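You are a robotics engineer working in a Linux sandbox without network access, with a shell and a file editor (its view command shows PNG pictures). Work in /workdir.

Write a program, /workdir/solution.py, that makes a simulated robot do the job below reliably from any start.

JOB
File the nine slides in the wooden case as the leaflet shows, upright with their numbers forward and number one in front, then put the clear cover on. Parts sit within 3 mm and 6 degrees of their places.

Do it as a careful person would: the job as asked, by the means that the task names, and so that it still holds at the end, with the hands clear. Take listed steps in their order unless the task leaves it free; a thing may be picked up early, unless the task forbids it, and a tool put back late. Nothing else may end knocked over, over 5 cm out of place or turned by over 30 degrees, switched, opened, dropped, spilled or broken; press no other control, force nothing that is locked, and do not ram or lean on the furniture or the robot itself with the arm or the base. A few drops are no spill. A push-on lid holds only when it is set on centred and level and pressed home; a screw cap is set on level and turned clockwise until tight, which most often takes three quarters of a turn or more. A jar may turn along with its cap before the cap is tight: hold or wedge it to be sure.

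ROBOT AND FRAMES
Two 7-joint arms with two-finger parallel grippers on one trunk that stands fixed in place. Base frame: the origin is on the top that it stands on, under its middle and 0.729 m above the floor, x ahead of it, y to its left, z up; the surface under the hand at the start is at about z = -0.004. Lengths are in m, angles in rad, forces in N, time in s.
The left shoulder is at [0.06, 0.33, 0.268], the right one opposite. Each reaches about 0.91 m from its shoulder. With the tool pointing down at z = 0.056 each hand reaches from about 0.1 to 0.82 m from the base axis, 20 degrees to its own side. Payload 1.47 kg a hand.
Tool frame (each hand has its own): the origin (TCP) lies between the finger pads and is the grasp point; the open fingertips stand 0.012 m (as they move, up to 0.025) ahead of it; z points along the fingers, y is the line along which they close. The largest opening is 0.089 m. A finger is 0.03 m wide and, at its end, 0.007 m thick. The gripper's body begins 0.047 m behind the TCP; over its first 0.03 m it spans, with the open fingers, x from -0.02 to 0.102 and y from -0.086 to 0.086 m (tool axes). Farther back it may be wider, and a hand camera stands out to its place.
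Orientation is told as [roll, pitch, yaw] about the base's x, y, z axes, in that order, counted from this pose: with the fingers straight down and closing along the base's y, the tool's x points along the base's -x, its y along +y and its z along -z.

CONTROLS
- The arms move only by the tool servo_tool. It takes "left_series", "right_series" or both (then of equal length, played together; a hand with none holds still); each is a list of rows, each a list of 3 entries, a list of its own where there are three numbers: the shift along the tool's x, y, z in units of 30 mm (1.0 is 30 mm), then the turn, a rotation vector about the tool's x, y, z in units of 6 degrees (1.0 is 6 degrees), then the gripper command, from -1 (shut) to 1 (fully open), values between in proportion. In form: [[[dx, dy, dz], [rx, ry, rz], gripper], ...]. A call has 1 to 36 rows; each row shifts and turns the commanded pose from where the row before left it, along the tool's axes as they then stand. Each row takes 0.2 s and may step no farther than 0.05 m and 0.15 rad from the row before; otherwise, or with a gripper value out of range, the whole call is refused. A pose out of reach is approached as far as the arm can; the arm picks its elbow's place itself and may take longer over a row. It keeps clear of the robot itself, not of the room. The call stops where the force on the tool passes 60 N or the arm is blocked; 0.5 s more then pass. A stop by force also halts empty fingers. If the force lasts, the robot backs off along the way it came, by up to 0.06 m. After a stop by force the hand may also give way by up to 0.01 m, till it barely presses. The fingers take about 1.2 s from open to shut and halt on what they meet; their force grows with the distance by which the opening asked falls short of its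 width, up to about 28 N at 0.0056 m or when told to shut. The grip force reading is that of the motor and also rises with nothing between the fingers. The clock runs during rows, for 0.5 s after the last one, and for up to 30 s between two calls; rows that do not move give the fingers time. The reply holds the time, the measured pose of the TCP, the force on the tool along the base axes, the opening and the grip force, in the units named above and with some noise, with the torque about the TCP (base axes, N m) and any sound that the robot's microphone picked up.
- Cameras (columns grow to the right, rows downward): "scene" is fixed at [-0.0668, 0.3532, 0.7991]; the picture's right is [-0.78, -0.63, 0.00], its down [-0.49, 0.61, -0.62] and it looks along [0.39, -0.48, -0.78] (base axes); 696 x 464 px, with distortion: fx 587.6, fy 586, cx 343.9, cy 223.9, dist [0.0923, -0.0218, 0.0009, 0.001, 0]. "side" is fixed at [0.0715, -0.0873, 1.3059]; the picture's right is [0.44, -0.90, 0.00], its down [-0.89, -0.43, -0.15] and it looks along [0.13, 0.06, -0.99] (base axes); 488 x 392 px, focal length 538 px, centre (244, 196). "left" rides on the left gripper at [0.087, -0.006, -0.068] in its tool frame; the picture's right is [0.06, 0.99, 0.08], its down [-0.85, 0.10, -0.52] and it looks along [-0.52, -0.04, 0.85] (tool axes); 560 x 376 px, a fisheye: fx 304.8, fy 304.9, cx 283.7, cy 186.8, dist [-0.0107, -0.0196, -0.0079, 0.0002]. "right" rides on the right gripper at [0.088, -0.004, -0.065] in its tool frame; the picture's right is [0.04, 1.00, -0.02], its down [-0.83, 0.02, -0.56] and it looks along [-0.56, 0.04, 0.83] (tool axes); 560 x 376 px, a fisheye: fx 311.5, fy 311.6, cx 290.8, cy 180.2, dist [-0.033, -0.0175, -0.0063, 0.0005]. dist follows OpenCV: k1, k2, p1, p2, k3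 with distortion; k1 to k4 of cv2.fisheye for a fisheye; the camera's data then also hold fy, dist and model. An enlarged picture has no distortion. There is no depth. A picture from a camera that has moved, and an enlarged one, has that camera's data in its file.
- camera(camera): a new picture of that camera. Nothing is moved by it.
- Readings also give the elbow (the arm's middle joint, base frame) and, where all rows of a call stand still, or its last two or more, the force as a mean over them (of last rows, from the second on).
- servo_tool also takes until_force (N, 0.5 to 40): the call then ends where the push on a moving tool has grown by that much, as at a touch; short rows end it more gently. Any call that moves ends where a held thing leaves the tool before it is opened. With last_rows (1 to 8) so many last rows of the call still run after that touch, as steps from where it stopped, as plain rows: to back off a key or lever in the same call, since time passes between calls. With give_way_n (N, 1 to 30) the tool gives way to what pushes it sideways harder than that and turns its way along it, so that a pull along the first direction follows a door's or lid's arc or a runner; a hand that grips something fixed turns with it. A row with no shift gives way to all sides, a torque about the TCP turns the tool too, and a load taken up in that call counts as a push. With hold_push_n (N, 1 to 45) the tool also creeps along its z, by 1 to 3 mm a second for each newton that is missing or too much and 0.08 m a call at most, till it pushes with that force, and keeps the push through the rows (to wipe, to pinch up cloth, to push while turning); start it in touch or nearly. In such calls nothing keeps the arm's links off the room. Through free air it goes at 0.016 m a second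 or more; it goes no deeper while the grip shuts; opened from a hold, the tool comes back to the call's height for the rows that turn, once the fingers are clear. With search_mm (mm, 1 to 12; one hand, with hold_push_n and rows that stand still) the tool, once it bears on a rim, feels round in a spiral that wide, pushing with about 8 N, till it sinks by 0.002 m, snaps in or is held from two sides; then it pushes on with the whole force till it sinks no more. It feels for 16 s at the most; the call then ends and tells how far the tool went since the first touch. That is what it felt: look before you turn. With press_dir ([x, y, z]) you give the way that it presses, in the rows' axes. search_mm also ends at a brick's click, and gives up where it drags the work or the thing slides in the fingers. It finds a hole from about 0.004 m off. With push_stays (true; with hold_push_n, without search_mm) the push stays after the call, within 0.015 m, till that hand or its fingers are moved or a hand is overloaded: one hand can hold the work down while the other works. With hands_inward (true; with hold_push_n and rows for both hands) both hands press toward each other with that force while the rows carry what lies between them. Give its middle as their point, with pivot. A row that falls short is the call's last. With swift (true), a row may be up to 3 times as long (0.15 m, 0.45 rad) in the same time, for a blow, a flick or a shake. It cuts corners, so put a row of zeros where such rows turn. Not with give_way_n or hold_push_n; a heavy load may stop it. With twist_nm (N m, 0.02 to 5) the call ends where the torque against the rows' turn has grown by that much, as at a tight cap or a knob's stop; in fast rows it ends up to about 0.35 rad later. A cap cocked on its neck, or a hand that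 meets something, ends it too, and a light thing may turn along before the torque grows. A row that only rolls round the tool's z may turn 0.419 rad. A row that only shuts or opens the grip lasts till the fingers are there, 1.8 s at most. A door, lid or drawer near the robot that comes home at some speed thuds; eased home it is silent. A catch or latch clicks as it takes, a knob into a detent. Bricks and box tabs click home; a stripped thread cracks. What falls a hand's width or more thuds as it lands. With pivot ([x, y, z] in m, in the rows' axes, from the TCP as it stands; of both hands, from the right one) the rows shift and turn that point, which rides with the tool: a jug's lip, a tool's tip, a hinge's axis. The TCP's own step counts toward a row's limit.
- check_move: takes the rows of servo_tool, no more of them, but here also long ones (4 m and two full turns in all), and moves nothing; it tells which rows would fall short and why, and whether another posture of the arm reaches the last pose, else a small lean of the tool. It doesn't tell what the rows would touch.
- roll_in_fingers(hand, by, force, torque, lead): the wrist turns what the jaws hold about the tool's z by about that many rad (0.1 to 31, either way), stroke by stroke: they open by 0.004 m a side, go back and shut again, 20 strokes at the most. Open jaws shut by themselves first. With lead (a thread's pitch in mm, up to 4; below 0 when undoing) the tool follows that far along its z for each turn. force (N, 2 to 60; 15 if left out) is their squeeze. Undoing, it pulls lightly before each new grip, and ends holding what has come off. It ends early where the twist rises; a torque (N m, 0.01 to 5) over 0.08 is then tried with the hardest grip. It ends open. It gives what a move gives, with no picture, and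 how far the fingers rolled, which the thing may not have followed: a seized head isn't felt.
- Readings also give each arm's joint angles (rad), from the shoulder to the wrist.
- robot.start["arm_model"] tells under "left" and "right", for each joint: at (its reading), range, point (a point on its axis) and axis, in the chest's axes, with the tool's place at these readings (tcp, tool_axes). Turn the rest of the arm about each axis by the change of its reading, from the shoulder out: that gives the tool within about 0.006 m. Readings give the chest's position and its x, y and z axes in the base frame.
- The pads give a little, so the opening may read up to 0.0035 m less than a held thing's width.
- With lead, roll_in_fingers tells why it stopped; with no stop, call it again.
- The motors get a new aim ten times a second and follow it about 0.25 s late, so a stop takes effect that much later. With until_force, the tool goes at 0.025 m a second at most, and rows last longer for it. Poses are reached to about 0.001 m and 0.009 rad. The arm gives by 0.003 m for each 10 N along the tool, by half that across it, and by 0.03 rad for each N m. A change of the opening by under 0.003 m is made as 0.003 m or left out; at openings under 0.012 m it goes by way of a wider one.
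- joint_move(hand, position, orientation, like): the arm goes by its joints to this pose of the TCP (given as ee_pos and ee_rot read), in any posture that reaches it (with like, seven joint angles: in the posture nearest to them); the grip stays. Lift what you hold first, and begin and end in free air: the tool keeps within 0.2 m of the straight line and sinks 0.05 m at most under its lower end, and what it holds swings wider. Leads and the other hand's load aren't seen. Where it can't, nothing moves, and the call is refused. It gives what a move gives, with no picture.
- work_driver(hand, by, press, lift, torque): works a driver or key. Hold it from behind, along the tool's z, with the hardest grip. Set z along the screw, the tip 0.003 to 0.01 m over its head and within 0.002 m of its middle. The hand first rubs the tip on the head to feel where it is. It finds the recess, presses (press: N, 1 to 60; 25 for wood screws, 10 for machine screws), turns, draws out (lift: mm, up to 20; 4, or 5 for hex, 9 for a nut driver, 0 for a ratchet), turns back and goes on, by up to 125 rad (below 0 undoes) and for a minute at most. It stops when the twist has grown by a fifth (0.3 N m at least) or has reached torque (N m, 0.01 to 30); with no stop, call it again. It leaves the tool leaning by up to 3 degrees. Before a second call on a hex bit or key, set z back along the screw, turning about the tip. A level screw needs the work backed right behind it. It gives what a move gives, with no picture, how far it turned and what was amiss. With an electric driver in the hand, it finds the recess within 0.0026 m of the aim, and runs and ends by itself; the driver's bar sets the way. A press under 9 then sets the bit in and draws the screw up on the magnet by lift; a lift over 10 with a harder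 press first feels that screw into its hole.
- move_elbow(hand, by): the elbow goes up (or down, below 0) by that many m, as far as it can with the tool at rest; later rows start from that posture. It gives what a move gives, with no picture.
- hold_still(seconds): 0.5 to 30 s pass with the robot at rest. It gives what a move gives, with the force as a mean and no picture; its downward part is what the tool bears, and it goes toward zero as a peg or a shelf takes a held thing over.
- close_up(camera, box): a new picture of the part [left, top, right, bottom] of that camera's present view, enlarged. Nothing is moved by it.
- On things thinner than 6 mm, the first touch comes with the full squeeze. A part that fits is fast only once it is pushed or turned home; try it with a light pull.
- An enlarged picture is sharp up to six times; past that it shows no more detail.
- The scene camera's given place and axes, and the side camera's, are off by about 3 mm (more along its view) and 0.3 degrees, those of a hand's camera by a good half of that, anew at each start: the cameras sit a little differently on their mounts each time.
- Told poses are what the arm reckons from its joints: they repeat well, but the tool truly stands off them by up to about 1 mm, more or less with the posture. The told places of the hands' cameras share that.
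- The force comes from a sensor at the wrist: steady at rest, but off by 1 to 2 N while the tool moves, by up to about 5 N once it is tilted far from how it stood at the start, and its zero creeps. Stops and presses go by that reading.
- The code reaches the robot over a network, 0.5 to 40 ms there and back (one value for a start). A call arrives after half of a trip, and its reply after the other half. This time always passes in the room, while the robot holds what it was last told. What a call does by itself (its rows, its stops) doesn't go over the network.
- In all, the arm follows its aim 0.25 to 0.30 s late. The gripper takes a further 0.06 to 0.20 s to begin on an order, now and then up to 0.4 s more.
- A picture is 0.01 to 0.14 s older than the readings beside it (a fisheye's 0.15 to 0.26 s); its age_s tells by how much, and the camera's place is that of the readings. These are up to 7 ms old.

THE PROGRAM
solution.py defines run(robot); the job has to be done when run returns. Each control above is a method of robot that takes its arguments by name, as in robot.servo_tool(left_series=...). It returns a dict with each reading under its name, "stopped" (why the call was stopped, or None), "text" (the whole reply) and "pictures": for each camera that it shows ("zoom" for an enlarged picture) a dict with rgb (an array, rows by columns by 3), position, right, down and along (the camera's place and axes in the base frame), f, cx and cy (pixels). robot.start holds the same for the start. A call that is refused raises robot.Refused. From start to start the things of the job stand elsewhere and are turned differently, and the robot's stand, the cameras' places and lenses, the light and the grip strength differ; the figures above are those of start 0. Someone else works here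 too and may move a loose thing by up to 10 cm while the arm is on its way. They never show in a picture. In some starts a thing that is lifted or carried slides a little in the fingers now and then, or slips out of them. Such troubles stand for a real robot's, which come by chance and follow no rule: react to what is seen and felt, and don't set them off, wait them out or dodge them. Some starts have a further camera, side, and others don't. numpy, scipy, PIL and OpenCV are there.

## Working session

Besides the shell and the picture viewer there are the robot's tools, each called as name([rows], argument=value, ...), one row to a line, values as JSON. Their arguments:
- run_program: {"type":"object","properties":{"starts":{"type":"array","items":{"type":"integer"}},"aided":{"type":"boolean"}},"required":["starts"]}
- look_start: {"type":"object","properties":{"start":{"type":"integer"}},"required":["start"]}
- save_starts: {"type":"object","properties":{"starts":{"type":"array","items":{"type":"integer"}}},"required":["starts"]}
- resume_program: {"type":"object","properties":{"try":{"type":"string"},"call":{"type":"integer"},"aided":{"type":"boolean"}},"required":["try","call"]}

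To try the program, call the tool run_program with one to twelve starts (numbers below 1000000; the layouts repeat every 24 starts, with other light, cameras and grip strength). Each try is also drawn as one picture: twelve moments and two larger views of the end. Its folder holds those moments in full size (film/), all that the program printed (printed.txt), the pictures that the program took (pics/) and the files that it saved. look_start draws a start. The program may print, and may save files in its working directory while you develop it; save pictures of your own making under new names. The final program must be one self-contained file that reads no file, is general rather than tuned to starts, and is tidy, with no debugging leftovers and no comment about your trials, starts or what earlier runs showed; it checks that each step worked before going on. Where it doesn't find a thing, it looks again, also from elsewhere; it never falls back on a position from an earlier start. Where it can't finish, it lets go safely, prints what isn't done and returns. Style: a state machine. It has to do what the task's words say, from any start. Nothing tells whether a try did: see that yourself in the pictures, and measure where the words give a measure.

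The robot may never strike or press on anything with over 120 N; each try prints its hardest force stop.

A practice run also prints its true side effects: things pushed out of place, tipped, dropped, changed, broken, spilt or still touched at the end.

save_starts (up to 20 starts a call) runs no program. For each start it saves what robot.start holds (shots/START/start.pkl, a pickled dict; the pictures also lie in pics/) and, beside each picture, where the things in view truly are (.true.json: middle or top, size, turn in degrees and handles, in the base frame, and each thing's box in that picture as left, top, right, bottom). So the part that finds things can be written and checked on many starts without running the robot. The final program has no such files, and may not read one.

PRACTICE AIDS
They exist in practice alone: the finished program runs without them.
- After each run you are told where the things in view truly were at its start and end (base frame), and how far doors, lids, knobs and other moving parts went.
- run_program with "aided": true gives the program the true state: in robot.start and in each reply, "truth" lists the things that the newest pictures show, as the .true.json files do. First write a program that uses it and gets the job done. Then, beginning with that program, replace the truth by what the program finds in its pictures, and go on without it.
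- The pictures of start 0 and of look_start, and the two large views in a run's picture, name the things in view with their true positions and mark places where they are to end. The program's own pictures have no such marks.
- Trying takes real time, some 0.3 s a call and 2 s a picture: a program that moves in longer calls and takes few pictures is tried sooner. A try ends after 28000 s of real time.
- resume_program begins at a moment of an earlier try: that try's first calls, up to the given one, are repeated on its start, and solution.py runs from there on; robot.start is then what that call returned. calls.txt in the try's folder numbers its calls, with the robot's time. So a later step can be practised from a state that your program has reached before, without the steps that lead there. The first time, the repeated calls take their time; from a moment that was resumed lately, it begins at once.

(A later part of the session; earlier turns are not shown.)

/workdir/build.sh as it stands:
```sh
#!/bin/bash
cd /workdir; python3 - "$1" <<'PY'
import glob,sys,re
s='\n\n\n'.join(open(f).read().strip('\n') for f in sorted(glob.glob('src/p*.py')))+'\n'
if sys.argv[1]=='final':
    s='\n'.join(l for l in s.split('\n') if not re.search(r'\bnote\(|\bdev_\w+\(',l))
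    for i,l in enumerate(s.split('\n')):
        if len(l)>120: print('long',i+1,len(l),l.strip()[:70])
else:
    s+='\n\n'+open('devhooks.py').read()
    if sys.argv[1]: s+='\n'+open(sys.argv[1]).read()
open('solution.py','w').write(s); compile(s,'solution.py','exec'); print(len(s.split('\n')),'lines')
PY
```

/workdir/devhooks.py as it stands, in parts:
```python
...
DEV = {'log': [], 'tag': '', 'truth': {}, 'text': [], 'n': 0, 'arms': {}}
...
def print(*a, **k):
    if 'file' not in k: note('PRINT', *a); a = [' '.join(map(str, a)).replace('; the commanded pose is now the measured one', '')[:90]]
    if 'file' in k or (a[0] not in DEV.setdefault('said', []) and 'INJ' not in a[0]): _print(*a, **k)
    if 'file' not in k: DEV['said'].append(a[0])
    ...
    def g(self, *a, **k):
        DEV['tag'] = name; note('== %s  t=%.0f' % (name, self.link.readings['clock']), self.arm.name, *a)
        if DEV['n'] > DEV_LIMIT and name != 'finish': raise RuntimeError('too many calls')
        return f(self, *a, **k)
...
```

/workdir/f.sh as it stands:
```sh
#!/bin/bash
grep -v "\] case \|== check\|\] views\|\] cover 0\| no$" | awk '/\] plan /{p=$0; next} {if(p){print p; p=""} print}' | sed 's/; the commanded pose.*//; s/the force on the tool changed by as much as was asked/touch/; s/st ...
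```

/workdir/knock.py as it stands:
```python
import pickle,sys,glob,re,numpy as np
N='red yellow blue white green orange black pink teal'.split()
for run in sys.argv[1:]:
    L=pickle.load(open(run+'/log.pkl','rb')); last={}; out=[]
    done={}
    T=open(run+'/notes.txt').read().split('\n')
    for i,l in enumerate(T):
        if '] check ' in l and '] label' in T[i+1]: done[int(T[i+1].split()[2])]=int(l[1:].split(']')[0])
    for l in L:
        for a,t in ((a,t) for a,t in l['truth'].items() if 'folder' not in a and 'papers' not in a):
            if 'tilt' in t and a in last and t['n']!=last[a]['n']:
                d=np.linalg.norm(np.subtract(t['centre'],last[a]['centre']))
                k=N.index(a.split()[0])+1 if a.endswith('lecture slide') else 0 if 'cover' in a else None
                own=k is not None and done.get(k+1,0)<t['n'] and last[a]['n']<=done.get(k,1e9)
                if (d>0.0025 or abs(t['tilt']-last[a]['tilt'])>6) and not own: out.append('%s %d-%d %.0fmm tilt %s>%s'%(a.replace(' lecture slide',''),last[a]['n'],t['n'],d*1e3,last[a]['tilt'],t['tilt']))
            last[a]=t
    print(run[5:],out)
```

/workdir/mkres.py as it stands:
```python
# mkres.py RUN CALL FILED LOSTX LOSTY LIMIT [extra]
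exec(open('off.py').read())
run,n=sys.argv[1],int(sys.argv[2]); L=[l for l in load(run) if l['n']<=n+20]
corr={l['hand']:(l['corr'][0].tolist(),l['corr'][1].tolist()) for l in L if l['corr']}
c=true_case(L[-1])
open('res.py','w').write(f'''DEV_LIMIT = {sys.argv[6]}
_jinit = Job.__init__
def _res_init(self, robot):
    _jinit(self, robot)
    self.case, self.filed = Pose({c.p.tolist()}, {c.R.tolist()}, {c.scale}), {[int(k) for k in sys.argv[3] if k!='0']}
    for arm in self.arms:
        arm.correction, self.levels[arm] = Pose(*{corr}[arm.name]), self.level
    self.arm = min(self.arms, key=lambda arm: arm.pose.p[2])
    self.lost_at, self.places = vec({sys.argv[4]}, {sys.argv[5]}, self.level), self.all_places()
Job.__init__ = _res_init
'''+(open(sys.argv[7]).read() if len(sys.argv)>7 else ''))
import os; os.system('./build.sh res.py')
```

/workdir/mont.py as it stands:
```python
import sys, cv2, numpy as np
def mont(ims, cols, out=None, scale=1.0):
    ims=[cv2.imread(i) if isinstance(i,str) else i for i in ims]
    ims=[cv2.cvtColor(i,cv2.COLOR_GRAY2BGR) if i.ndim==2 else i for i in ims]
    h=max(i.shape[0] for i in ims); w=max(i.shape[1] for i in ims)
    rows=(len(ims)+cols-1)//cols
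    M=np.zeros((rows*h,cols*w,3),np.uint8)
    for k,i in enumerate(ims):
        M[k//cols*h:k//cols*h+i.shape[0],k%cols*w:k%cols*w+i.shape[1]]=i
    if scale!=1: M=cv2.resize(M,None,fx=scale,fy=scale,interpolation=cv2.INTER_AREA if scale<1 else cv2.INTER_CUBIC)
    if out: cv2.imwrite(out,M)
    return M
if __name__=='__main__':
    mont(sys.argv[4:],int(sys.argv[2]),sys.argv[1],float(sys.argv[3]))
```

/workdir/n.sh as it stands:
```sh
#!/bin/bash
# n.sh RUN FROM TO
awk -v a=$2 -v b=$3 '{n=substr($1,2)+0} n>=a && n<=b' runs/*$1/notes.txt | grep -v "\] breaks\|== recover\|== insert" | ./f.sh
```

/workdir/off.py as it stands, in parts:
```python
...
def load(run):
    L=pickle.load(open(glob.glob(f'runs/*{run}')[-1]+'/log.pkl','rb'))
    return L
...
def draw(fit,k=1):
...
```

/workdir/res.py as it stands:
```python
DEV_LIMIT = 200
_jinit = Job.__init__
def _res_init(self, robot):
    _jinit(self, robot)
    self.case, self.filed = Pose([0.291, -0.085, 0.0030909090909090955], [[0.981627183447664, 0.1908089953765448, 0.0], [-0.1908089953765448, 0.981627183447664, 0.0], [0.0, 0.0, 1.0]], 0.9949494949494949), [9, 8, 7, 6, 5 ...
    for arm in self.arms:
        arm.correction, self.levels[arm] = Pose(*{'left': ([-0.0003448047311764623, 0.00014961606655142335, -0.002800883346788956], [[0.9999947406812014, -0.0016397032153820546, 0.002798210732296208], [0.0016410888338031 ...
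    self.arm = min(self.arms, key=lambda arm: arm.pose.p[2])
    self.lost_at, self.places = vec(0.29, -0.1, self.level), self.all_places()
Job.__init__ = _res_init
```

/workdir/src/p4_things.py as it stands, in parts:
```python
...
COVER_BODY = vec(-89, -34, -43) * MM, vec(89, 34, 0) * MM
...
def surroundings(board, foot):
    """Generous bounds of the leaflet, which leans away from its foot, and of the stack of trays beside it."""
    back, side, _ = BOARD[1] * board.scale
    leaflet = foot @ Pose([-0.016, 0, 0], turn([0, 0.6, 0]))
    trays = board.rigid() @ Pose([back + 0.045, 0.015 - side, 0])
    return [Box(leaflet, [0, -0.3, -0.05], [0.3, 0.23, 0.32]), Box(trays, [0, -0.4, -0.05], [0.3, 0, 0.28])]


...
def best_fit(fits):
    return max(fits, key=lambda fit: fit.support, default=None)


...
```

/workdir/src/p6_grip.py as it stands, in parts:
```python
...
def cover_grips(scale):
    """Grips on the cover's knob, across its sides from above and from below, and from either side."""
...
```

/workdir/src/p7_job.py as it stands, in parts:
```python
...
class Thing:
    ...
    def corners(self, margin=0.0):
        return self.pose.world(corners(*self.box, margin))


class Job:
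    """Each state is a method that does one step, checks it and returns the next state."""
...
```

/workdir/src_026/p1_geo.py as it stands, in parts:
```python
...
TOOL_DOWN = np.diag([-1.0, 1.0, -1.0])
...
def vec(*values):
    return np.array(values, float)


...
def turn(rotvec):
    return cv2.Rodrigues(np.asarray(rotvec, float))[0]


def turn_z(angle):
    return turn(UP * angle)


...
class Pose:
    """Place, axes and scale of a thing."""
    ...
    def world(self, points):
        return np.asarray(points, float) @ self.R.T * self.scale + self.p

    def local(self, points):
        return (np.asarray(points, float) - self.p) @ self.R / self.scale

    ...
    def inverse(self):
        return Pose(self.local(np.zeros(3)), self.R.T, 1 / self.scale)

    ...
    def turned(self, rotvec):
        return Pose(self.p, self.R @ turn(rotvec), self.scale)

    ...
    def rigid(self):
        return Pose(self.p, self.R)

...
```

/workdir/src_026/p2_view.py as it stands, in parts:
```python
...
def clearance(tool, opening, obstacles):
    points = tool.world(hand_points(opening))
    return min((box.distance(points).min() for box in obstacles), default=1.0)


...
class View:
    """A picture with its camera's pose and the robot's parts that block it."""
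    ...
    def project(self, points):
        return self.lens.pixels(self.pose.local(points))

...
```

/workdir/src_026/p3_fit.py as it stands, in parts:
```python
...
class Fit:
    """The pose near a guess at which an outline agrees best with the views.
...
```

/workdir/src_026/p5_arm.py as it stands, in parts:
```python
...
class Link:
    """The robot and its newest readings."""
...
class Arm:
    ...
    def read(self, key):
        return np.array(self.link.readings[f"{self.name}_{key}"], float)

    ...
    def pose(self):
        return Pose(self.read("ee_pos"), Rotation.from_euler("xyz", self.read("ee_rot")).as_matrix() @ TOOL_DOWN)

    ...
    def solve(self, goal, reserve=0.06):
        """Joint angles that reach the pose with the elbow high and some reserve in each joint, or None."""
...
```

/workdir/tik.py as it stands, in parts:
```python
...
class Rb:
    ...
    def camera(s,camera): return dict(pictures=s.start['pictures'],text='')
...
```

```bash
cd /workdir && ./n.sh 030_start4 0 300 | grep -v "board\|case too" | cut -c1-190 | head -50; python3 knock.py runs/030_*
```

```text
[2] == find_case t=1295 right
[8] found 0.794 0.599 err(0.0 0.2 0.0 | 0.2) s 1.0024/0.9949
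[8] room [ 0.45 -0.1 0. ] [ 0.42 -0.33 0. ]
[8] == survey t=1304 right [ 0.29 -0.1 0. ]
[21] == take_cover t=1327 right
[21] plan right 9.496 room -0.514 101.407 w 0.068 [ 42. -0. -41.86] lean 0.434 yaw -0.141
[26] at grip [-0.02 -0.34 -1.15] [-0.4 0.1 2.8] 1.201
[27] shut 0.068 [-0.3 0. 0.1]
[28] == put_cover t=1346 right
[28] == hand_over t=1346 right
[28] meeting [ 0.33 -0.05 0.13] 0.043 [-42. -37.41 -21.39] [ 0.39 -0.25 0. 2.66 1.18 0.79 2.64] [ 0.93 -0.27 0.01 2.66 1.42 0.44 2.82]
[30] text: heard: thud
[37] at grip [-0.4 -0.04 -0.86] [-1.7 1.3 2.2] 0.952
[38] shut 0.0 [-8. 8.3 4.7]
[40] PRINT hand_over: the fingers did not get hold of it
[44] == put_cover t=1378 right
[44] == hand_over t=1378 right
[44] meeting [ 0.33 -0.05 0.13] 0.043 [-42. -37.41 -21.39] [ 0.39 -0.25 0. 2.66 1.18 0.79 2.64] [ 0.93 -0.27 0.01 2.66 1.42 0.44 2.82]
[51] at grip [ 0.07 0.43 -0.03] [-1.3 2.6 2. ] 0.436
[52] stop in row 1 (right hand): the held thing left the tool
[52] PRINT hand_over: stopped in row 1 (right hand): the held thing left the tool
[58] == survey t=1406 left [ 0.37 -0.08 0. ]
[71] == take_cover t=1426 left
[71] plan left 6.538 room 14.473 77.348 w 0.068 [ 42. -0. -41.86] lean 0.029 yaw 0.121
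[76] at grip [-0.22 -0.45 0.45] [ 0.1 0. -0.3] 0.666
[77] shut 0.069 [0.1 0.1 0. ]
[78] == put_cover t=1444 left
[78] == hand_over t=1444 left
[78] meeting [ 0.33 -0.05 0.13] 0.043 [-42. -37.41 -21.39] [ 0.9 -0.29 -0. 2.71 1.46 0.46 -0.39] [ 0.45 -0.26 -0. 2.63 1.17 0.76 -0.44]
[87] stop in row 5 (right hand): touch
[88] at grip [-0.71 0.2 0.32] [ 0.1 -2.3 0. ] 0.806
[89] shut 0.046 [ 1.8 -5.2 0.3]
[93] == put_cover t=1476 right
[93] == hand_over t=1476 right
[93] meeting [ 0.33 -0.05 0.13] 0.068 [ 0. 0. -8.92] [ 0.89 -0.65 -0.01 3.03 0.53 0.28 -2.33] [ 0.64 0.17 -0.04 2.39 1.41 1.03 2.26]
[102] at grip [ 0.47 0.72 -0.87] [ 0.5 1.7 -0.8] 1.222
[103] shut 0.07 [3.3 4.4 0. ]
[107] == put_cover t=1503 left
[112] == find_case t=1514 left
[114] found 0.082 0.068 err(-235.1 -223.1 2.0 | -87.0) s 0.9824/0.9949
[115] found 0.045 0.019 err(-191.1 -267.9 2.0 | -28.0) s 1.0443/0.9949
[116] found 0.053 0.047 err(-171.9 -235.3 2.0 | -93.0) s 0.9387/0.9949
[117] found 0.035 0.03 err(-255.0 -268.7 2.0 | -18.9) s 0.9418/0.9949
[121] found 0.02 0.015 err(-255.2 -262.7 2.0 | 59.4) s 0.9869/0.9949
[122] found 0.027 0.025 err(-191.8 -271.8 2.0 | 58.7) s 1.0172/0.9949
[123] found 0.166 0.048 err(-323.6 -70.4 2.0 | -101.2) s 0.9337/0.9949
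[124] found 0.03 0.008 err(-317.8 -247.6 2.0 | -90.9) s 0.9398/0.9949
[128] found 0.117 0.038 err(-193.6 -324.3 2.0 | -11.1) s 0.9757/0.9949
[129] found 0.047 0.044 err(-205.4 -286.6 2.0 | -38.6) s 0.9875/0.9949
[130] found 0.082 0.023 err(-303.5 -287.1 2.0 | -81.8) s 1.0028/0.9949
030_start4 ['wooden slide case 21-61 215mm tilt 0>2', 'slide sorting board 21-61 55mm tilt 0>0', 'lecture slide leaflet 21-57 101mm tilt 0>0']
```

```bash
cd /workdir && ls runs/030_start4/film; sed -n '892,932p' runs/030_start4/calls.txt | tr '\n' ';'; python3 - <<'E'
import cv2,glob,numpy as np
f=sorted(glob.glob('/workdir/runs/030_start4/film/*.png'))
ims=[cv2.resize(cv2.imread(x),(348,232),interpolation=cv2.INTER_AREA) for x in f[:12]]
while len(ims)%4: ims.append(ims[0]*0)
cv2.imwrite('/workdir/v/c.png',np.vstack([np.hstack(ims[i:i+4]) for i in range(0,len(ims),4)]))
E
```

```text
00_0s.png
01_45s.png
02_96s.png
03_153s.png
04_250s.png
05_381s.png
06_590s.png
07_733s.png
08_909s.png
09_1124s.png
10_1387s.png
11_1619s.png
892 1327.1 s close_up;893 1337.0 s servo_tool;894 1337.9 s servo_tool;895 1338.6 s servo_tool;896 1339.9 s servo_tool;897 1341.8 s servo_tool;898 1343.4 s servo_tool;899 1345.6 s servo_tool;900 1350.5 s servo_tool;901 1356.5 s joint_move;902 1359.6 s servo_tool;903 1361.5 s joint_move;904 1363.0 s servo_tool;905 1364.0 s servo_tool;906 1364.7 s servo_tool;907 1366.1 s servo_tool;908 1368.1 s servo_tool;909 1369.8 s servo_tool;910 1371.5 s servo_tool;911 1372.8 s servo_tool;912 1373.8 s hold_still;913 1375.3 s servo_tool;914 1377.5 s joint_move;915 1378.2 s servo_tool;916 1382.7 s servo_tool;917 1384.6 s joint_move;918 1386.3 s servo_tool;919 1387.2 s servo_tool;920 1387.9 s servo_tool;921 1389.2 s servo_tool;922 1391.2 s servo_tool;923 1392.9 s servo_tool;924 1393.9 s hold_still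;925 1395.2 s servo_tool;926 1397.6 s joint_move;927 1398.3 s servo_tool;928 1399.6 s servo_tool;929 1405.5 s joint_move;930 1409.8 s servo_tool;931 1410.8 s hold_still;932 1410.8 s close_up;
```

View /workdir/v/c.png

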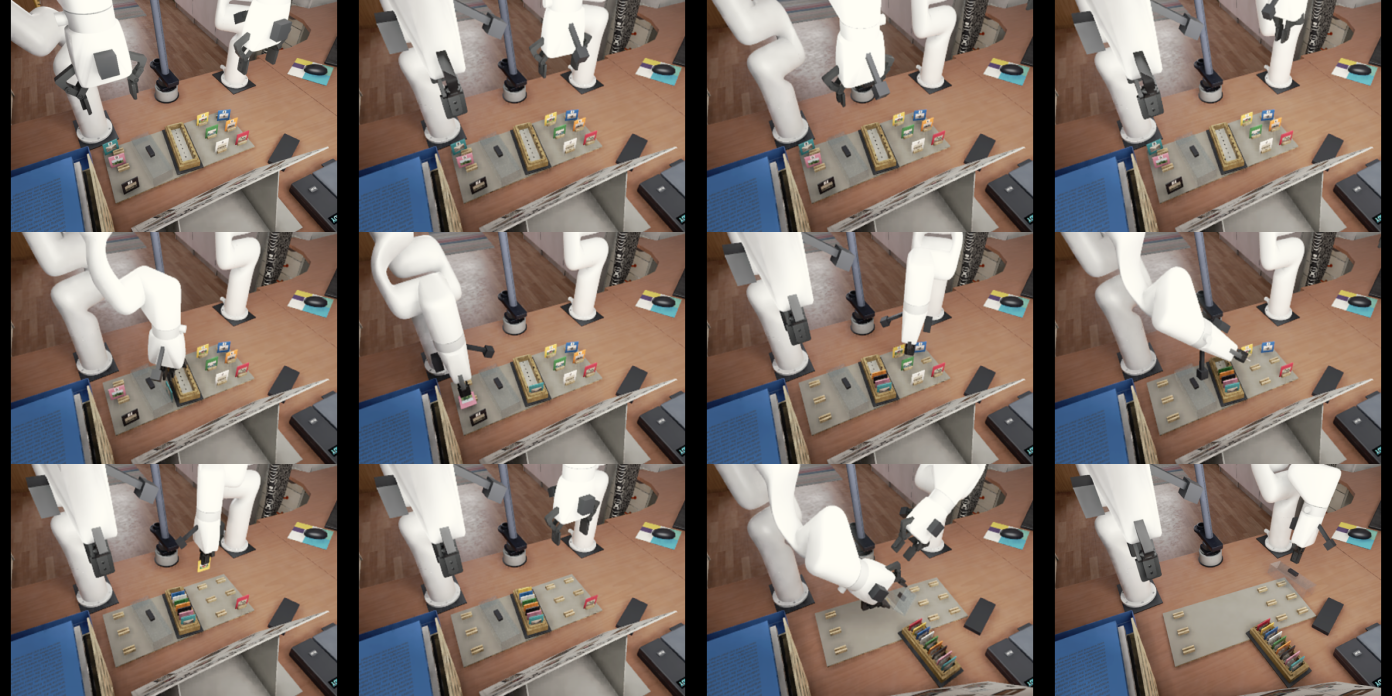

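```bash
cd /workdir && cat > solution.py <<'E'
def run(robot):
    r=robot.camera(camera='scene')
    h=robot.hold_still(seconds=0.5)
    print(h['right_ee_pos'],h['right_ee_rot'],h['right_joint angles'],h['right_grip_width'],h['right_wrist_force'],h['right_moment'])
    for t in r['truth']:
        if t['name'] in('clear slide cover','wooden slide case'): print({k:t[k] for k in ('name','centre','yaw','tilt','foot_top_z')})
E
```

```text
(no output)
```

resume_program(try="runs/030_start4", call=900, aided=true)

```text
start 4: the program ran to its end; ended at 1352 s after 2 calls; force stops 0; side effects: wj slide cover is still touched; picture: runs/031_start4/film.png
truly, at the start (base frame, m): wooden slide case middle [0.291, -0.085, 0.021], turned -101.0 degrees; red lecture slide middle [0.374, 0.116, 0.028], turned -94.0 degrees; yellow lecture slide middle [0.229, 0.043, 0.028], turned 86.0 degrees; blue lecture slide middle [0.251, 0.126, 0.028], turned 70.0 degrees; white lecture slide middle [0.367, 0.032, 0.028], turned 86.0 degrees; green lecture slide middle [0.298, 0.038, 0.028], turned -94.0 degrees; orange lecture slide middle [0.304, 0.121, 0.028], turned 86.0 degrees; black lecture slide middle [0.357, -0.293, 0.028], turned 92.0 degrees; pink lecture slide middle [0.254, -0.301, 0.028], turned 83.0 degrees; teal lecture slide middle [0.191, -0.303, 0.028], turned 94.0 degrees; clear slide cover middle [0.29, -0.2, 0.03], turned 92.0 degrees; blue folder middle [0.553, -0.508, 0.259], turned -93.0 degrees; stack of papers middle [0.554, -0.505, 0.245], turned -94.0 degrees; black folder middle [0.555, -0.503, 0.232], turned -94.0 degrees; stack of papers middle [0.554, -0.505, 0.219], turned -95.0 degrees; black folder middle [0.554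, -0.504, 0.206], turned -94.0 degrees
truly, at the end (base frame, m): 
truly, parts that move: radio aerial tip slides from 0 (shut) to 170 (open) mm: 0 at the start, 0 to 0 on the way, 0 at the end; radio aerial turns from 0 (shut) to 115 (open) degrees: -0 at the start, -0 to -0 on the way, -0 at the end; radio tuning dial turns from 0 (shut) to 280 (open) degrees: 35 at the start, 35 to 35 on the way, 35 at the end
[0.3208, -0.109, 0.1555] [-0.005, 0.005, -0.319] [0.799, -0.332, -0.094, 2.595, -0.038, 0.885, -2.089] 0.0684 [-0.2, 0.8, -1.8] [-0.12, -0.09, -0.01]
```

```bash
cd /workdir && python3 - <<'E'
import cv2,glob,numpy as np
f=sorted(glob.glob('/workdir/runs/031_start4/pics/*scene.png'))[-1]
a=cv2.imread(f)[100:440,120:560]; b=cv2.imread('/workdir/runs/030_start4/film/10_1387s.png'); b=cv2.resize(b,(696,464))[100:440,120:560]
cv2.imwrite('/workdir/v/c.png',cv2.resize(np.hstack([a,b]),None,fx=1.5,fy=1.5,interpolation=cv2.INTER_CUBIC))
E
```

```text
(no output)
```

View /workdir/v/c.png

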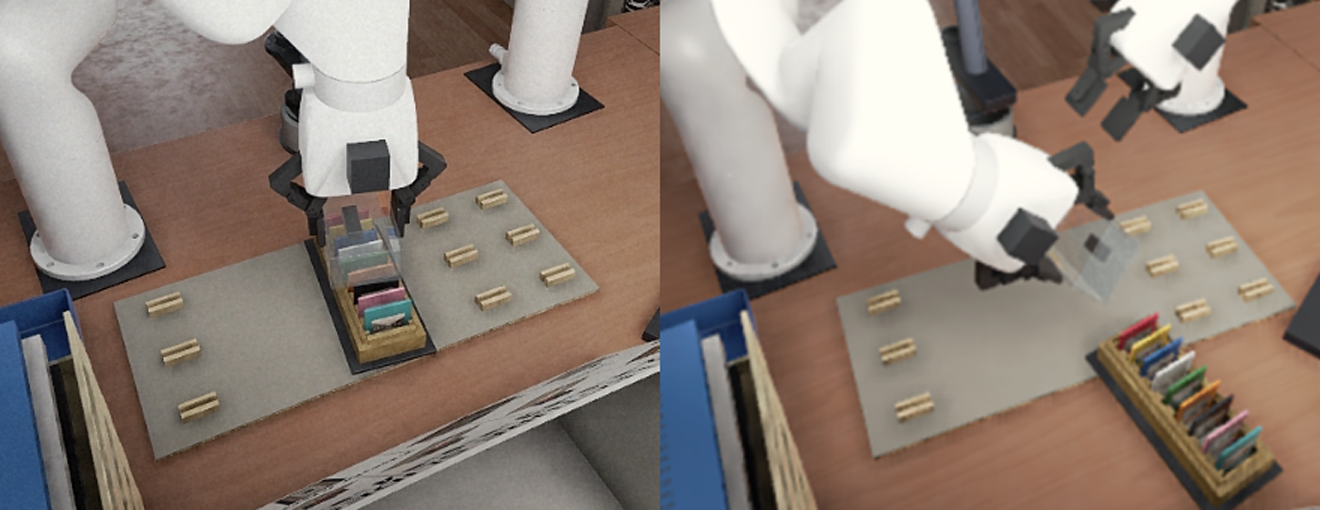

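```bash
cd /workdir && cat > solution.py <<'E'
def run(robot):
    for c in ('right','left','scene'):
        r=robot.camera(camera=c)
        for t in r['truth']:
            if t['name'] in('clear slide cover',): print(c,{k:t[k] for k in ('centre','yaw','tilt','foot_top_z')})
    robot.close_up(camera='scene',box=[290,190,450,370])
E
```

```text
(no output)
```

resume_program(try="runs/030_start4", call=900, aided=true)

```text
start 4: the program ran to its end; ended at 1351 s after 4 calls; force stops 0; side effects: wj slide cover is still touched; picture: runs/032_start4/film.png
truly, at the start (base frame, m): wooden slide case middle [0.291, -0.085, 0.021], turned -101.0 degrees; red lecture slide middle [0.374, 0.116, 0.028], turned -94.0 degrees; yellow lecture slide middle [0.229, 0.043, 0.028], turned 86.0 degrees; blue lecture slide middle [0.251, 0.126, 0.028], turned 70.0 degrees; white lecture slide middle [0.367, 0.032, 0.028], turned 86.0 degrees; green lecture slide middle [0.298, 0.038, 0.028], turned -94.0 degrees; orange lecture slide middle [0.304, 0.121, 0.028], turned 86.0 degrees; black lecture slide middle [0.357, -0.293, 0.028], turned 92.0 degrees; pink lecture slide middle [0.254, -0.301, 0.028], turned 83.0 degrees; teal lecture slide middle [0.191, -0.303, 0.028], turned 94.0 degrees; clear slide cover middle [0.29, -0.2, 0.03], turned 92.0 degrees; blue folder middle [0.553, -0.508, 0.259], turned -93.0 degrees; stack of papers middle [0.554, -0.505, 0.245], turned -94.0 degrees; black folder middle [0.555, -0.503, 0.232], turned -94.0 degrees; stack of papers middle [0.554, -0.505, 0.219], turned -95.0 degrees; black folder middle [0.554, -0.504, 0.206], turned -94.0 degrees
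truly, at the end (base frame, m):
```

```bash
cd /workdir && cat > t22.py <<'E'
exec(open('off.py').read())
import json
ims=[]; views=[]
tool=Pose([0.3208, -0.109, 0.1555],Rotation.from_euler('xyz',[-0.005, 0.005, -0.319]).as_matrix()@TOOL_DOWN)
for k in ('right','zoom'):
    f=sorted(glob.glob(f'runs/032_start4/pics/*_{k}.png'),key=lambda f:int(f.split('/')[-1].split('_')[0]))[-1]; p=json.load(open(f[:-3]+'json')); bgr=cv2.imread(f); p['rgb']=bgr[...,::-1]
    v=View(p); v.bgr=bgr; views.append(v)
gs=[g for g in cover_grips(0.995) if g.tool.R[2,2]>0.9 and g.tool.p[0]>0]
best=best_fit(Fit(tool.turned([0,a,0])@g.tool.inverse(),cover_outline,views,[0.008,0.004,0.008,0.02,0.1,0.02,0],reach=0.012) for g in gs for a in np.linspace(-0.9,0.9,13))
print(best.support,best.supports,np.degrees(np.arcsin(best.pose.R[2,0])),best.pose.world(corners(*COVER_BODY))[:,2].min(),tool.local(best.pose.p))
cv2.imwrite('v/c.png',np.hstack([cv2.resize(i,(int(i.shape[1]*450/i.shape[0]),450)) for i in draw(best)]))
E
python3 t22.py
```

```text
0.37486916216173627 [0.1623653687165208, 0.45841766214874397] -47.127677162635045 0.09125760802016182 [-0.06  0.   -0.  ]
```

View /workdir/v/c.png

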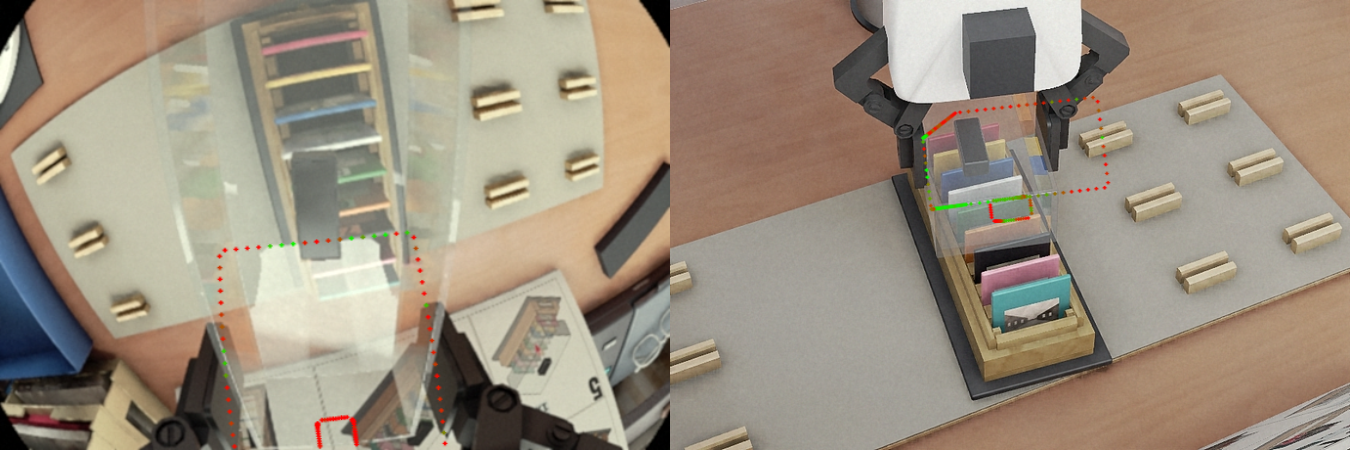

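```bash
cd /workdir && sed -i '/^gs=/,$d' t22.py && cat >> t22.py <<'E'
px=[vec(317,205)*376/450, vec(970-670,146)*views[1].bgr.shape[0]/450]
r=least_squares(lambda p: np.concatenate([(v.project(p[None])[0]-u)/v.lens.focal[0]*np.linalg.norm(v.eye-p) for v,u in zip(views,px)]),tool.p)
print('knob in tool',tool.local(r.x)*1e3,r.fun*1e3)
for g in cover_grips(0.995):
    if g.tool.R[2,2]>0.9 and g.tool.p[0]>0: print(g.tool.local([0,0,0.0054])*1e3)
E
python3 t22.py; cat > solution.py <<'E'
def run(robot):
    h=robot.start
    print(h['right_ee_pos'],h['right_ee_rot'],h['right_joint angles'],h['text'][:600])
    robot.camera(camera='scene'); robot.camera(camera='right')
E
```

```text
knob in tool [40.22 -1.17 52.19] [-2.81 -0.1   2.8  -0.27]
[42.    0.   47.26]
[-42.     0.    47.26]
```

resume_program(try="runs/030_start4", call=901)

```text
start 4: the program ran to its end; ended at 1357 s after 2 calls; force stops 0; side effects: wj slide cover is still touched; picture: runs/033_start4/film.png
truly, at the start (base frame, m): wooden slide case middle [0.291, -0.085, 0.021], turned -101.0 degrees; red lecture slide middle [0.374, 0.116, 0.028], turned -94.0 degrees; yellow lecture slide middle [0.229, 0.043, 0.028], turned 86.0 degrees; blue lecture slide middle [0.251, 0.126, 0.028], turned 70.0 degrees; white lecture slide middle [0.367, 0.032, 0.028], turned 86.0 degrees; green lecture slide middle [0.298, 0.038, 0.028], turned -94.0 degrees; orange lecture slide middle [0.304, 0.121, 0.028], turned 86.0 degrees; black lecture slide middle [0.357, -0.293, 0.028], turned 92.0 degrees; pink lecture slide middle [0.254, -0.301, 0.028], turned 83.0 degrees; teal lecture slide middle [0.191, -0.303, 0.028], turned 94.0 degrees; clear slide cover middle [0.29, -0.2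, 0.03], turned 92.0 degrees; blue folder middle [0.553, -0.508, 0.259], turned -93.0 degrees; stack of papers middle [0.554, -0.505, 0.245], turned -94.0 degrees; black folder middle [0.555, -0.503, 0.232], turned -94.0 degrees; stack of papers middle [0.554, -0.505, 0.219], turned -95.0 degrees; black folder middle [0.554, -0.504, 0.206], turned -94.0 degrees
truly, at the end (base frame, m): 
[0.3211, -0.1088, 0.1561] [0.002, -0.005, 1.209] [0.641, -0.339, 0.059, 2.601, 0.03, 0.876, 2.609] clock: 1356.7
left_ee_pos: [0.44, 0.3198, 0.42]
left_ee_rot: [-0.002, -0.002, 1.574]
left_wrist_force: [0.4, -0.3, 0.6]
left_moment: [0.06, 0.09, 0.0]
left_grip_width: 0.0587
left_grasp_force: 0.0
left_joint angles: [0.07, -0.284, -0.033, 1.78, -0.01, 1.644, -1.531]
left_elbow: [0.0279, 0.334, 0.564]
right_ee_pos: [0.3211, -0.1088, 0.1561]
right_ee_rot: [0.002, -0.005, 1.209]
right_wrist_force: [-0.3, 0.9, -2.2]
right_moment: [-0.06, -0.07, -0.01]
right_grip_width: 0.0684
right_grasp_force: 27.2
right_joint angles: [0.641, -0.339, 0.059, 2.601, 0.03, 0.876, 2.609]
right_elbow: [0.0199, -0.356,
```

```bash
cd /workdir && python3 - <<'E'
import cv2,glob,numpy as np
g=lambda k: cv2.imread(sorted(glob.glob(f'/workdir/runs/033_start4/pics/*_{k}.png'),key=lambda f:int(f.split('/')[-1].split('_')[0]))[-1])
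a=g('scene'); b=g('right')
cv2.imwrite('/workdir/v/c.png',np.hstack([a,cv2.resize(b,(691,464))]))
E
```

```text
(no output)
```

View /workdir/v/c.png

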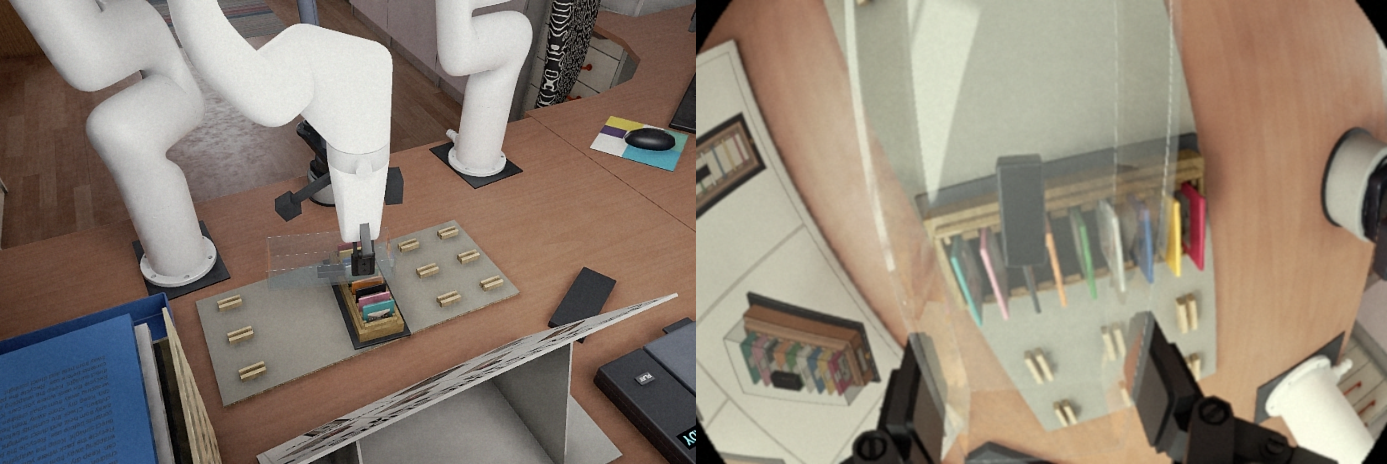

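```bash
cd /workdir && grep -n "heard\|\[3[0-9]\]" runs/030_start4/notes.txt | cut -c1-160 | head; cat > film_hook.py <<'E'
_lc = Link.call
def _filming(self, control, **kw):
    r = _lc(self, control, **kw)
    if DEV['tag'] in ('hand_over', 'put_cover') and control in ('servo_tool', 'joint_move'):
        im = self.robot.camera(camera='scene')['pictures']['scene']['rgb'][..., ::-1].copy()
        cv2.putText(im, '%d %s' % (DEV['n'], control[0]), (125, 90), 0, 1, (0, 0, 255), 3)
        cv2.imwrite('f%04d.jpg' % DEV['n'], im)
    return r
Link.call = _filming
E
cat > fm.py <<'E'
import cv2,glob,numpy as np,sys
f=sorted(glob.glob(sys.argv[1]+'/f0*.jpg'))[int(sys.argv[2]):int(sys.argv[3])]
ims=[cv2.resize(cv2.imread(x)[50:464,110:630],(330,263),interpolation=cv2.INTER_AREA) for x in f]
while len(ims)%4: ims.append(ims[0]*0)
cv2.imwrite('/workdir/v/c.png',np.vstack([np.hstack(ims[i:i+4]) for i in range(0,len(ims),4)]))
E
python3 mkres.py 026_start4 871 987654321 0.29 -0.1 38 film_hook.py
```

```text
17:[30]    text: heard: thud
18:[37] at grip [-0.4  -0.04 -0.86] [-1.7  1.3  2.2] 0.952
19:[38] shut 0.0 [-8.   8.3  4.7]
2011 lines
```

resume_program(try="runs/026_start4", call=871, aided=true)

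```text
start 4: the program ran to its end; ended at 1382 s after 59 calls; force stops 0; side effects: wj slide cover is still touched; picture: runs/034_start4/film.png
truly, at the start (base frame, m): wooden slide case middle [0.291, -0.085, 0.021], turned -101.0 degrees; red lecture slide middle [0.374, 0.116, 0.028], turned -94.0 degrees; yellow lecture slide middle [0.229, 0.043, 0.028], turned 86.0 degrees; blue lecture slide middle [0.251, 0.126, 0.028], turned 70.0 degrees; white lecture slide middle [0.367, 0.032, 0.028], turned 86.0 degrees; green lecture slide middle [0.298, 0.038, 0.028], turned -94.0 degrees; orange lecture slide middle [0.304, 0.121, 0.028], turned 86.0 degrees; black lecture slide middle [0.357, -0.293, 0.028], turned 92.0 degrees; pink lecture slide middle [0.254, -0.301, 0.028], turned 83.0 degrees; teal lecture slide middle [0.191, -0.303, 0.028], turned 94.0 degrees; clear slide cover middle [0.29, -0.2, 0.03], turned 92.0 degrees; blue folder middle [0.553, -0.508, 0.259], turned -93.0 degrees; stack of papers middle [0.554, -0.505, 0.245], turned -94.0 degrees; black folder middle [0.555, -0.503, 0.232], turned -94.0 degrees; stack of papers middle [0.554, -0.505, 0.219], turned -95.0 degrees; black folder middle [0.554, -0.504, 0.206], turned -94.0 degrees
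truly, at the end (base frame, m): wooden slide case middle [0.291, -0.085, 0.021], turned -101.0 degrees; red lecture slide middle [0.222, -0.071, 0.039], turned -101.0 degrees; yellow lecture slide middle [0.239, -0.075, 0.039], turned -101.0 degrees; blue lecture slide middle [0.256, -0.078, 0.039], turned -101.0 degrees; white lecture slide middle [0.274, -0.082, 0.039], turned -101.0 degrees; green lecture slide middle [0.291, -0.085, 0.039], turned -101.0 degrees; orange lecture slide middle [0.309, -0.089, 0.039], turned -101.0 degrees; black lecture slide middle [0.326, -0.091, 0.039], turned -101.0 degrees; pink lecture slide middle [0.344, -0.095, 0.039], turned -101.0 degrees; teal lecture slide middle [0.361, -0.098, 0.039], turned -101.0 degrees; clear slide cover middle [0.329, -0.061, 0.143], turned -90.0 degrees; slide sorting board middle [0.288, -0.091, 0.006], turned -94.0 degrees; lecture slide leaflet middle [0.564, -0.126, 0.13], turned -93.0 degrees; blue folder middle [0.553, -0.508, 0.259], turned -93.0 degrees; stack of papers middle [0.554, -0.505, 0.245], turned -94.0 degrees; black folder middle [0.555, -0.503, 0.232], turned -94.0 degrees
truly, parts that move: radio aerial tip slides from 0 (shut) to 170 (open) mm: 0 at the start, 0 to 0 on the way, 0 at the end; radio aerial turns from 0 (shut) to 115 (open) degrees: -0 at the start, -0 to -0 on the way, -0 at the end; radio tuning dial turns from 0 (shut) to 280 (open) degrees: 35 at the start, 35 to 35 on the way, 35 at the end
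EXC RuntimeError('too many calls')
filed [9, 8, 7, 6, 5, 4, 3, 2, 1] covered False calls 45
```

```bash
cd /workdir && ./n.sh 034_start4 20 300 | cut -c1-170 | head -14; python3 fm.py runs/034_start4 0 12
```

```text
[21] board 0.537 0.458 err(0.9 0.1 0.1 | 0.0) err(-0.2 -0.8 0.1 | 0.1)
[21] == take_cover t=1327 right
[21] plan right 9.608 room -1.684 174.653 w 0.068 [-42. -0. -41.86] lean 0.431 yaw -0.145
[26] at grip [-0.74 0.01 -0.12] [ 0.4 0.1 -0.1] 0.752
[27] shut 0.068 [0.3 0.1 0.2]
[28] == put_cover t=1346 right
[28] == hand_over t=1346 right
[28] meeting [ 0.33 -0.05 0.13] 0.043 [ 42. -37.41 -21.39] [ 0.54 -0.57 0.01 2.92 1.19 0.71 2.76] [ 0.71 -0.08 0.01 2.46 1.31 0.58 2.78]
[37] at grip [ 0.9 -0.78 0.38] [-0.4 -0.4 -0.2] 1.255
[38] shut 0.042 [-0.6 0.3 0.5]
[42] == put_cover t=1381 left
[42] Traceback (most recent call last):
[42] PRINT EXC RuntimeError('too many calls')
[45] {'name': 'clear slide cover', 'centre': [0.329, -0.061, 0.143], 'size': [0.068, 0.178, 0.054], 'yaw': -90.0, 'tilt': 134, 'foot_top_z':
```

View /workdir/v/c.png

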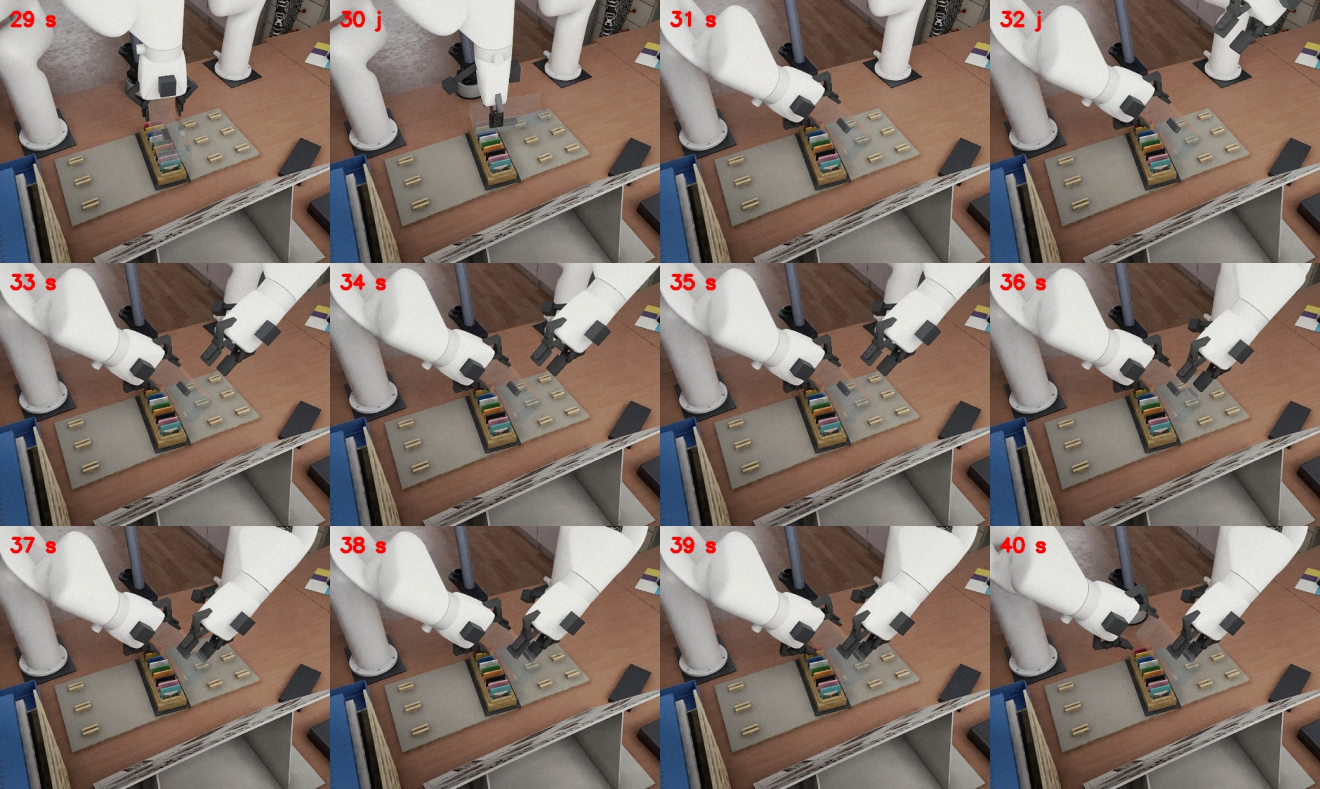

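```bash
cd /workdir && cat > fake.py <<'E'
exec(open('off.py').read())
note=lambda *a:None
class Fake:
    Refused=ValueError
    def __init__(s,n=4): s.start=pickle.load(open(f'shots/{n}/start.pkl','rb'))
    def camera(s,camera): return s.start
def job_for(x=0.29,y=-0.085,yaw=0.0,gap=0.05,scale=1.0,filed=(),cyaw=0):
    j=Job(Fake()); j.board=Pose([x,y-0.02,0.003],turn_z(yaw),scale); j.case=Pose([x,y,0.003],turn_z(yaw+cyaw),scale); j.filed=list(filed)
    j.room+=surroundings(j.board,j.board.rigid()@Pose([0.1025*scale+gap,0,0])); j.levels={a:0.003 for a in j.arms}
    for a in j.arms: a.park=lambda:None
    return j
E
cat > t23.py <<'E'
exec(open('fake.py').read())
j=job_for()
print(j.arms[0].model['range'].T)
for arm in j.arms:
  for x in (0.33,0.38):
    for cam in range(4):
        z=vec(0,-arm.side,0); xx=turn(z*cam*np.pi/2)@vec(-1,0,0); R=np.array([xx,np.cross(z,xx),z]).T
        g=Pose([x,-0.03,0.22],R); print(arm.name,x,xx.round(),arm.solve(g),'room %.3f'%clearance(g,0.08,j.room))
E
python3 t23.py
```

```text
[[-3.05 -2.02 -3.05 -0.05 -3.05 -1.66 -3.05]
 [ 3.05  2.06  3.05  3.16  3.05  3.11  3.05]]
left 0.33 [-1.  0.  0.] None room 0.138
left 0.33 [-0.  0. -1.] None room 0.114
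left 0.33 [ 1.  0. -0.] None room 0.096
left 0.33 [0. 0. 1.] None room 0.123
left 0.38 [-1.  0.  0.] None room 0.097
left 0.38 [-0.  0. -1.] None room 0.073
left 0.38 [ 1.  0. -0.] None room 0.054
left 0.38 [0. 0. 1.] None room 0.082
right 0.33 [-1.  0.  0.] None room 0.078
right 0.33 [-0.  0.  1.] None room 0.066
right 0.33 [1. 0. 0.] None room 0.078
right 0.33 [ 0.  0. -1.] None room 0.066
right 0.38 [-1.  0.  0.] None room 0.044
right 0.38 [-0.  0.  1.] None room 0.040
right 0.38 [1. 0. 0.] None room 0.044
right 0.38 [ 0.  0. -1.] None room 0.040
```

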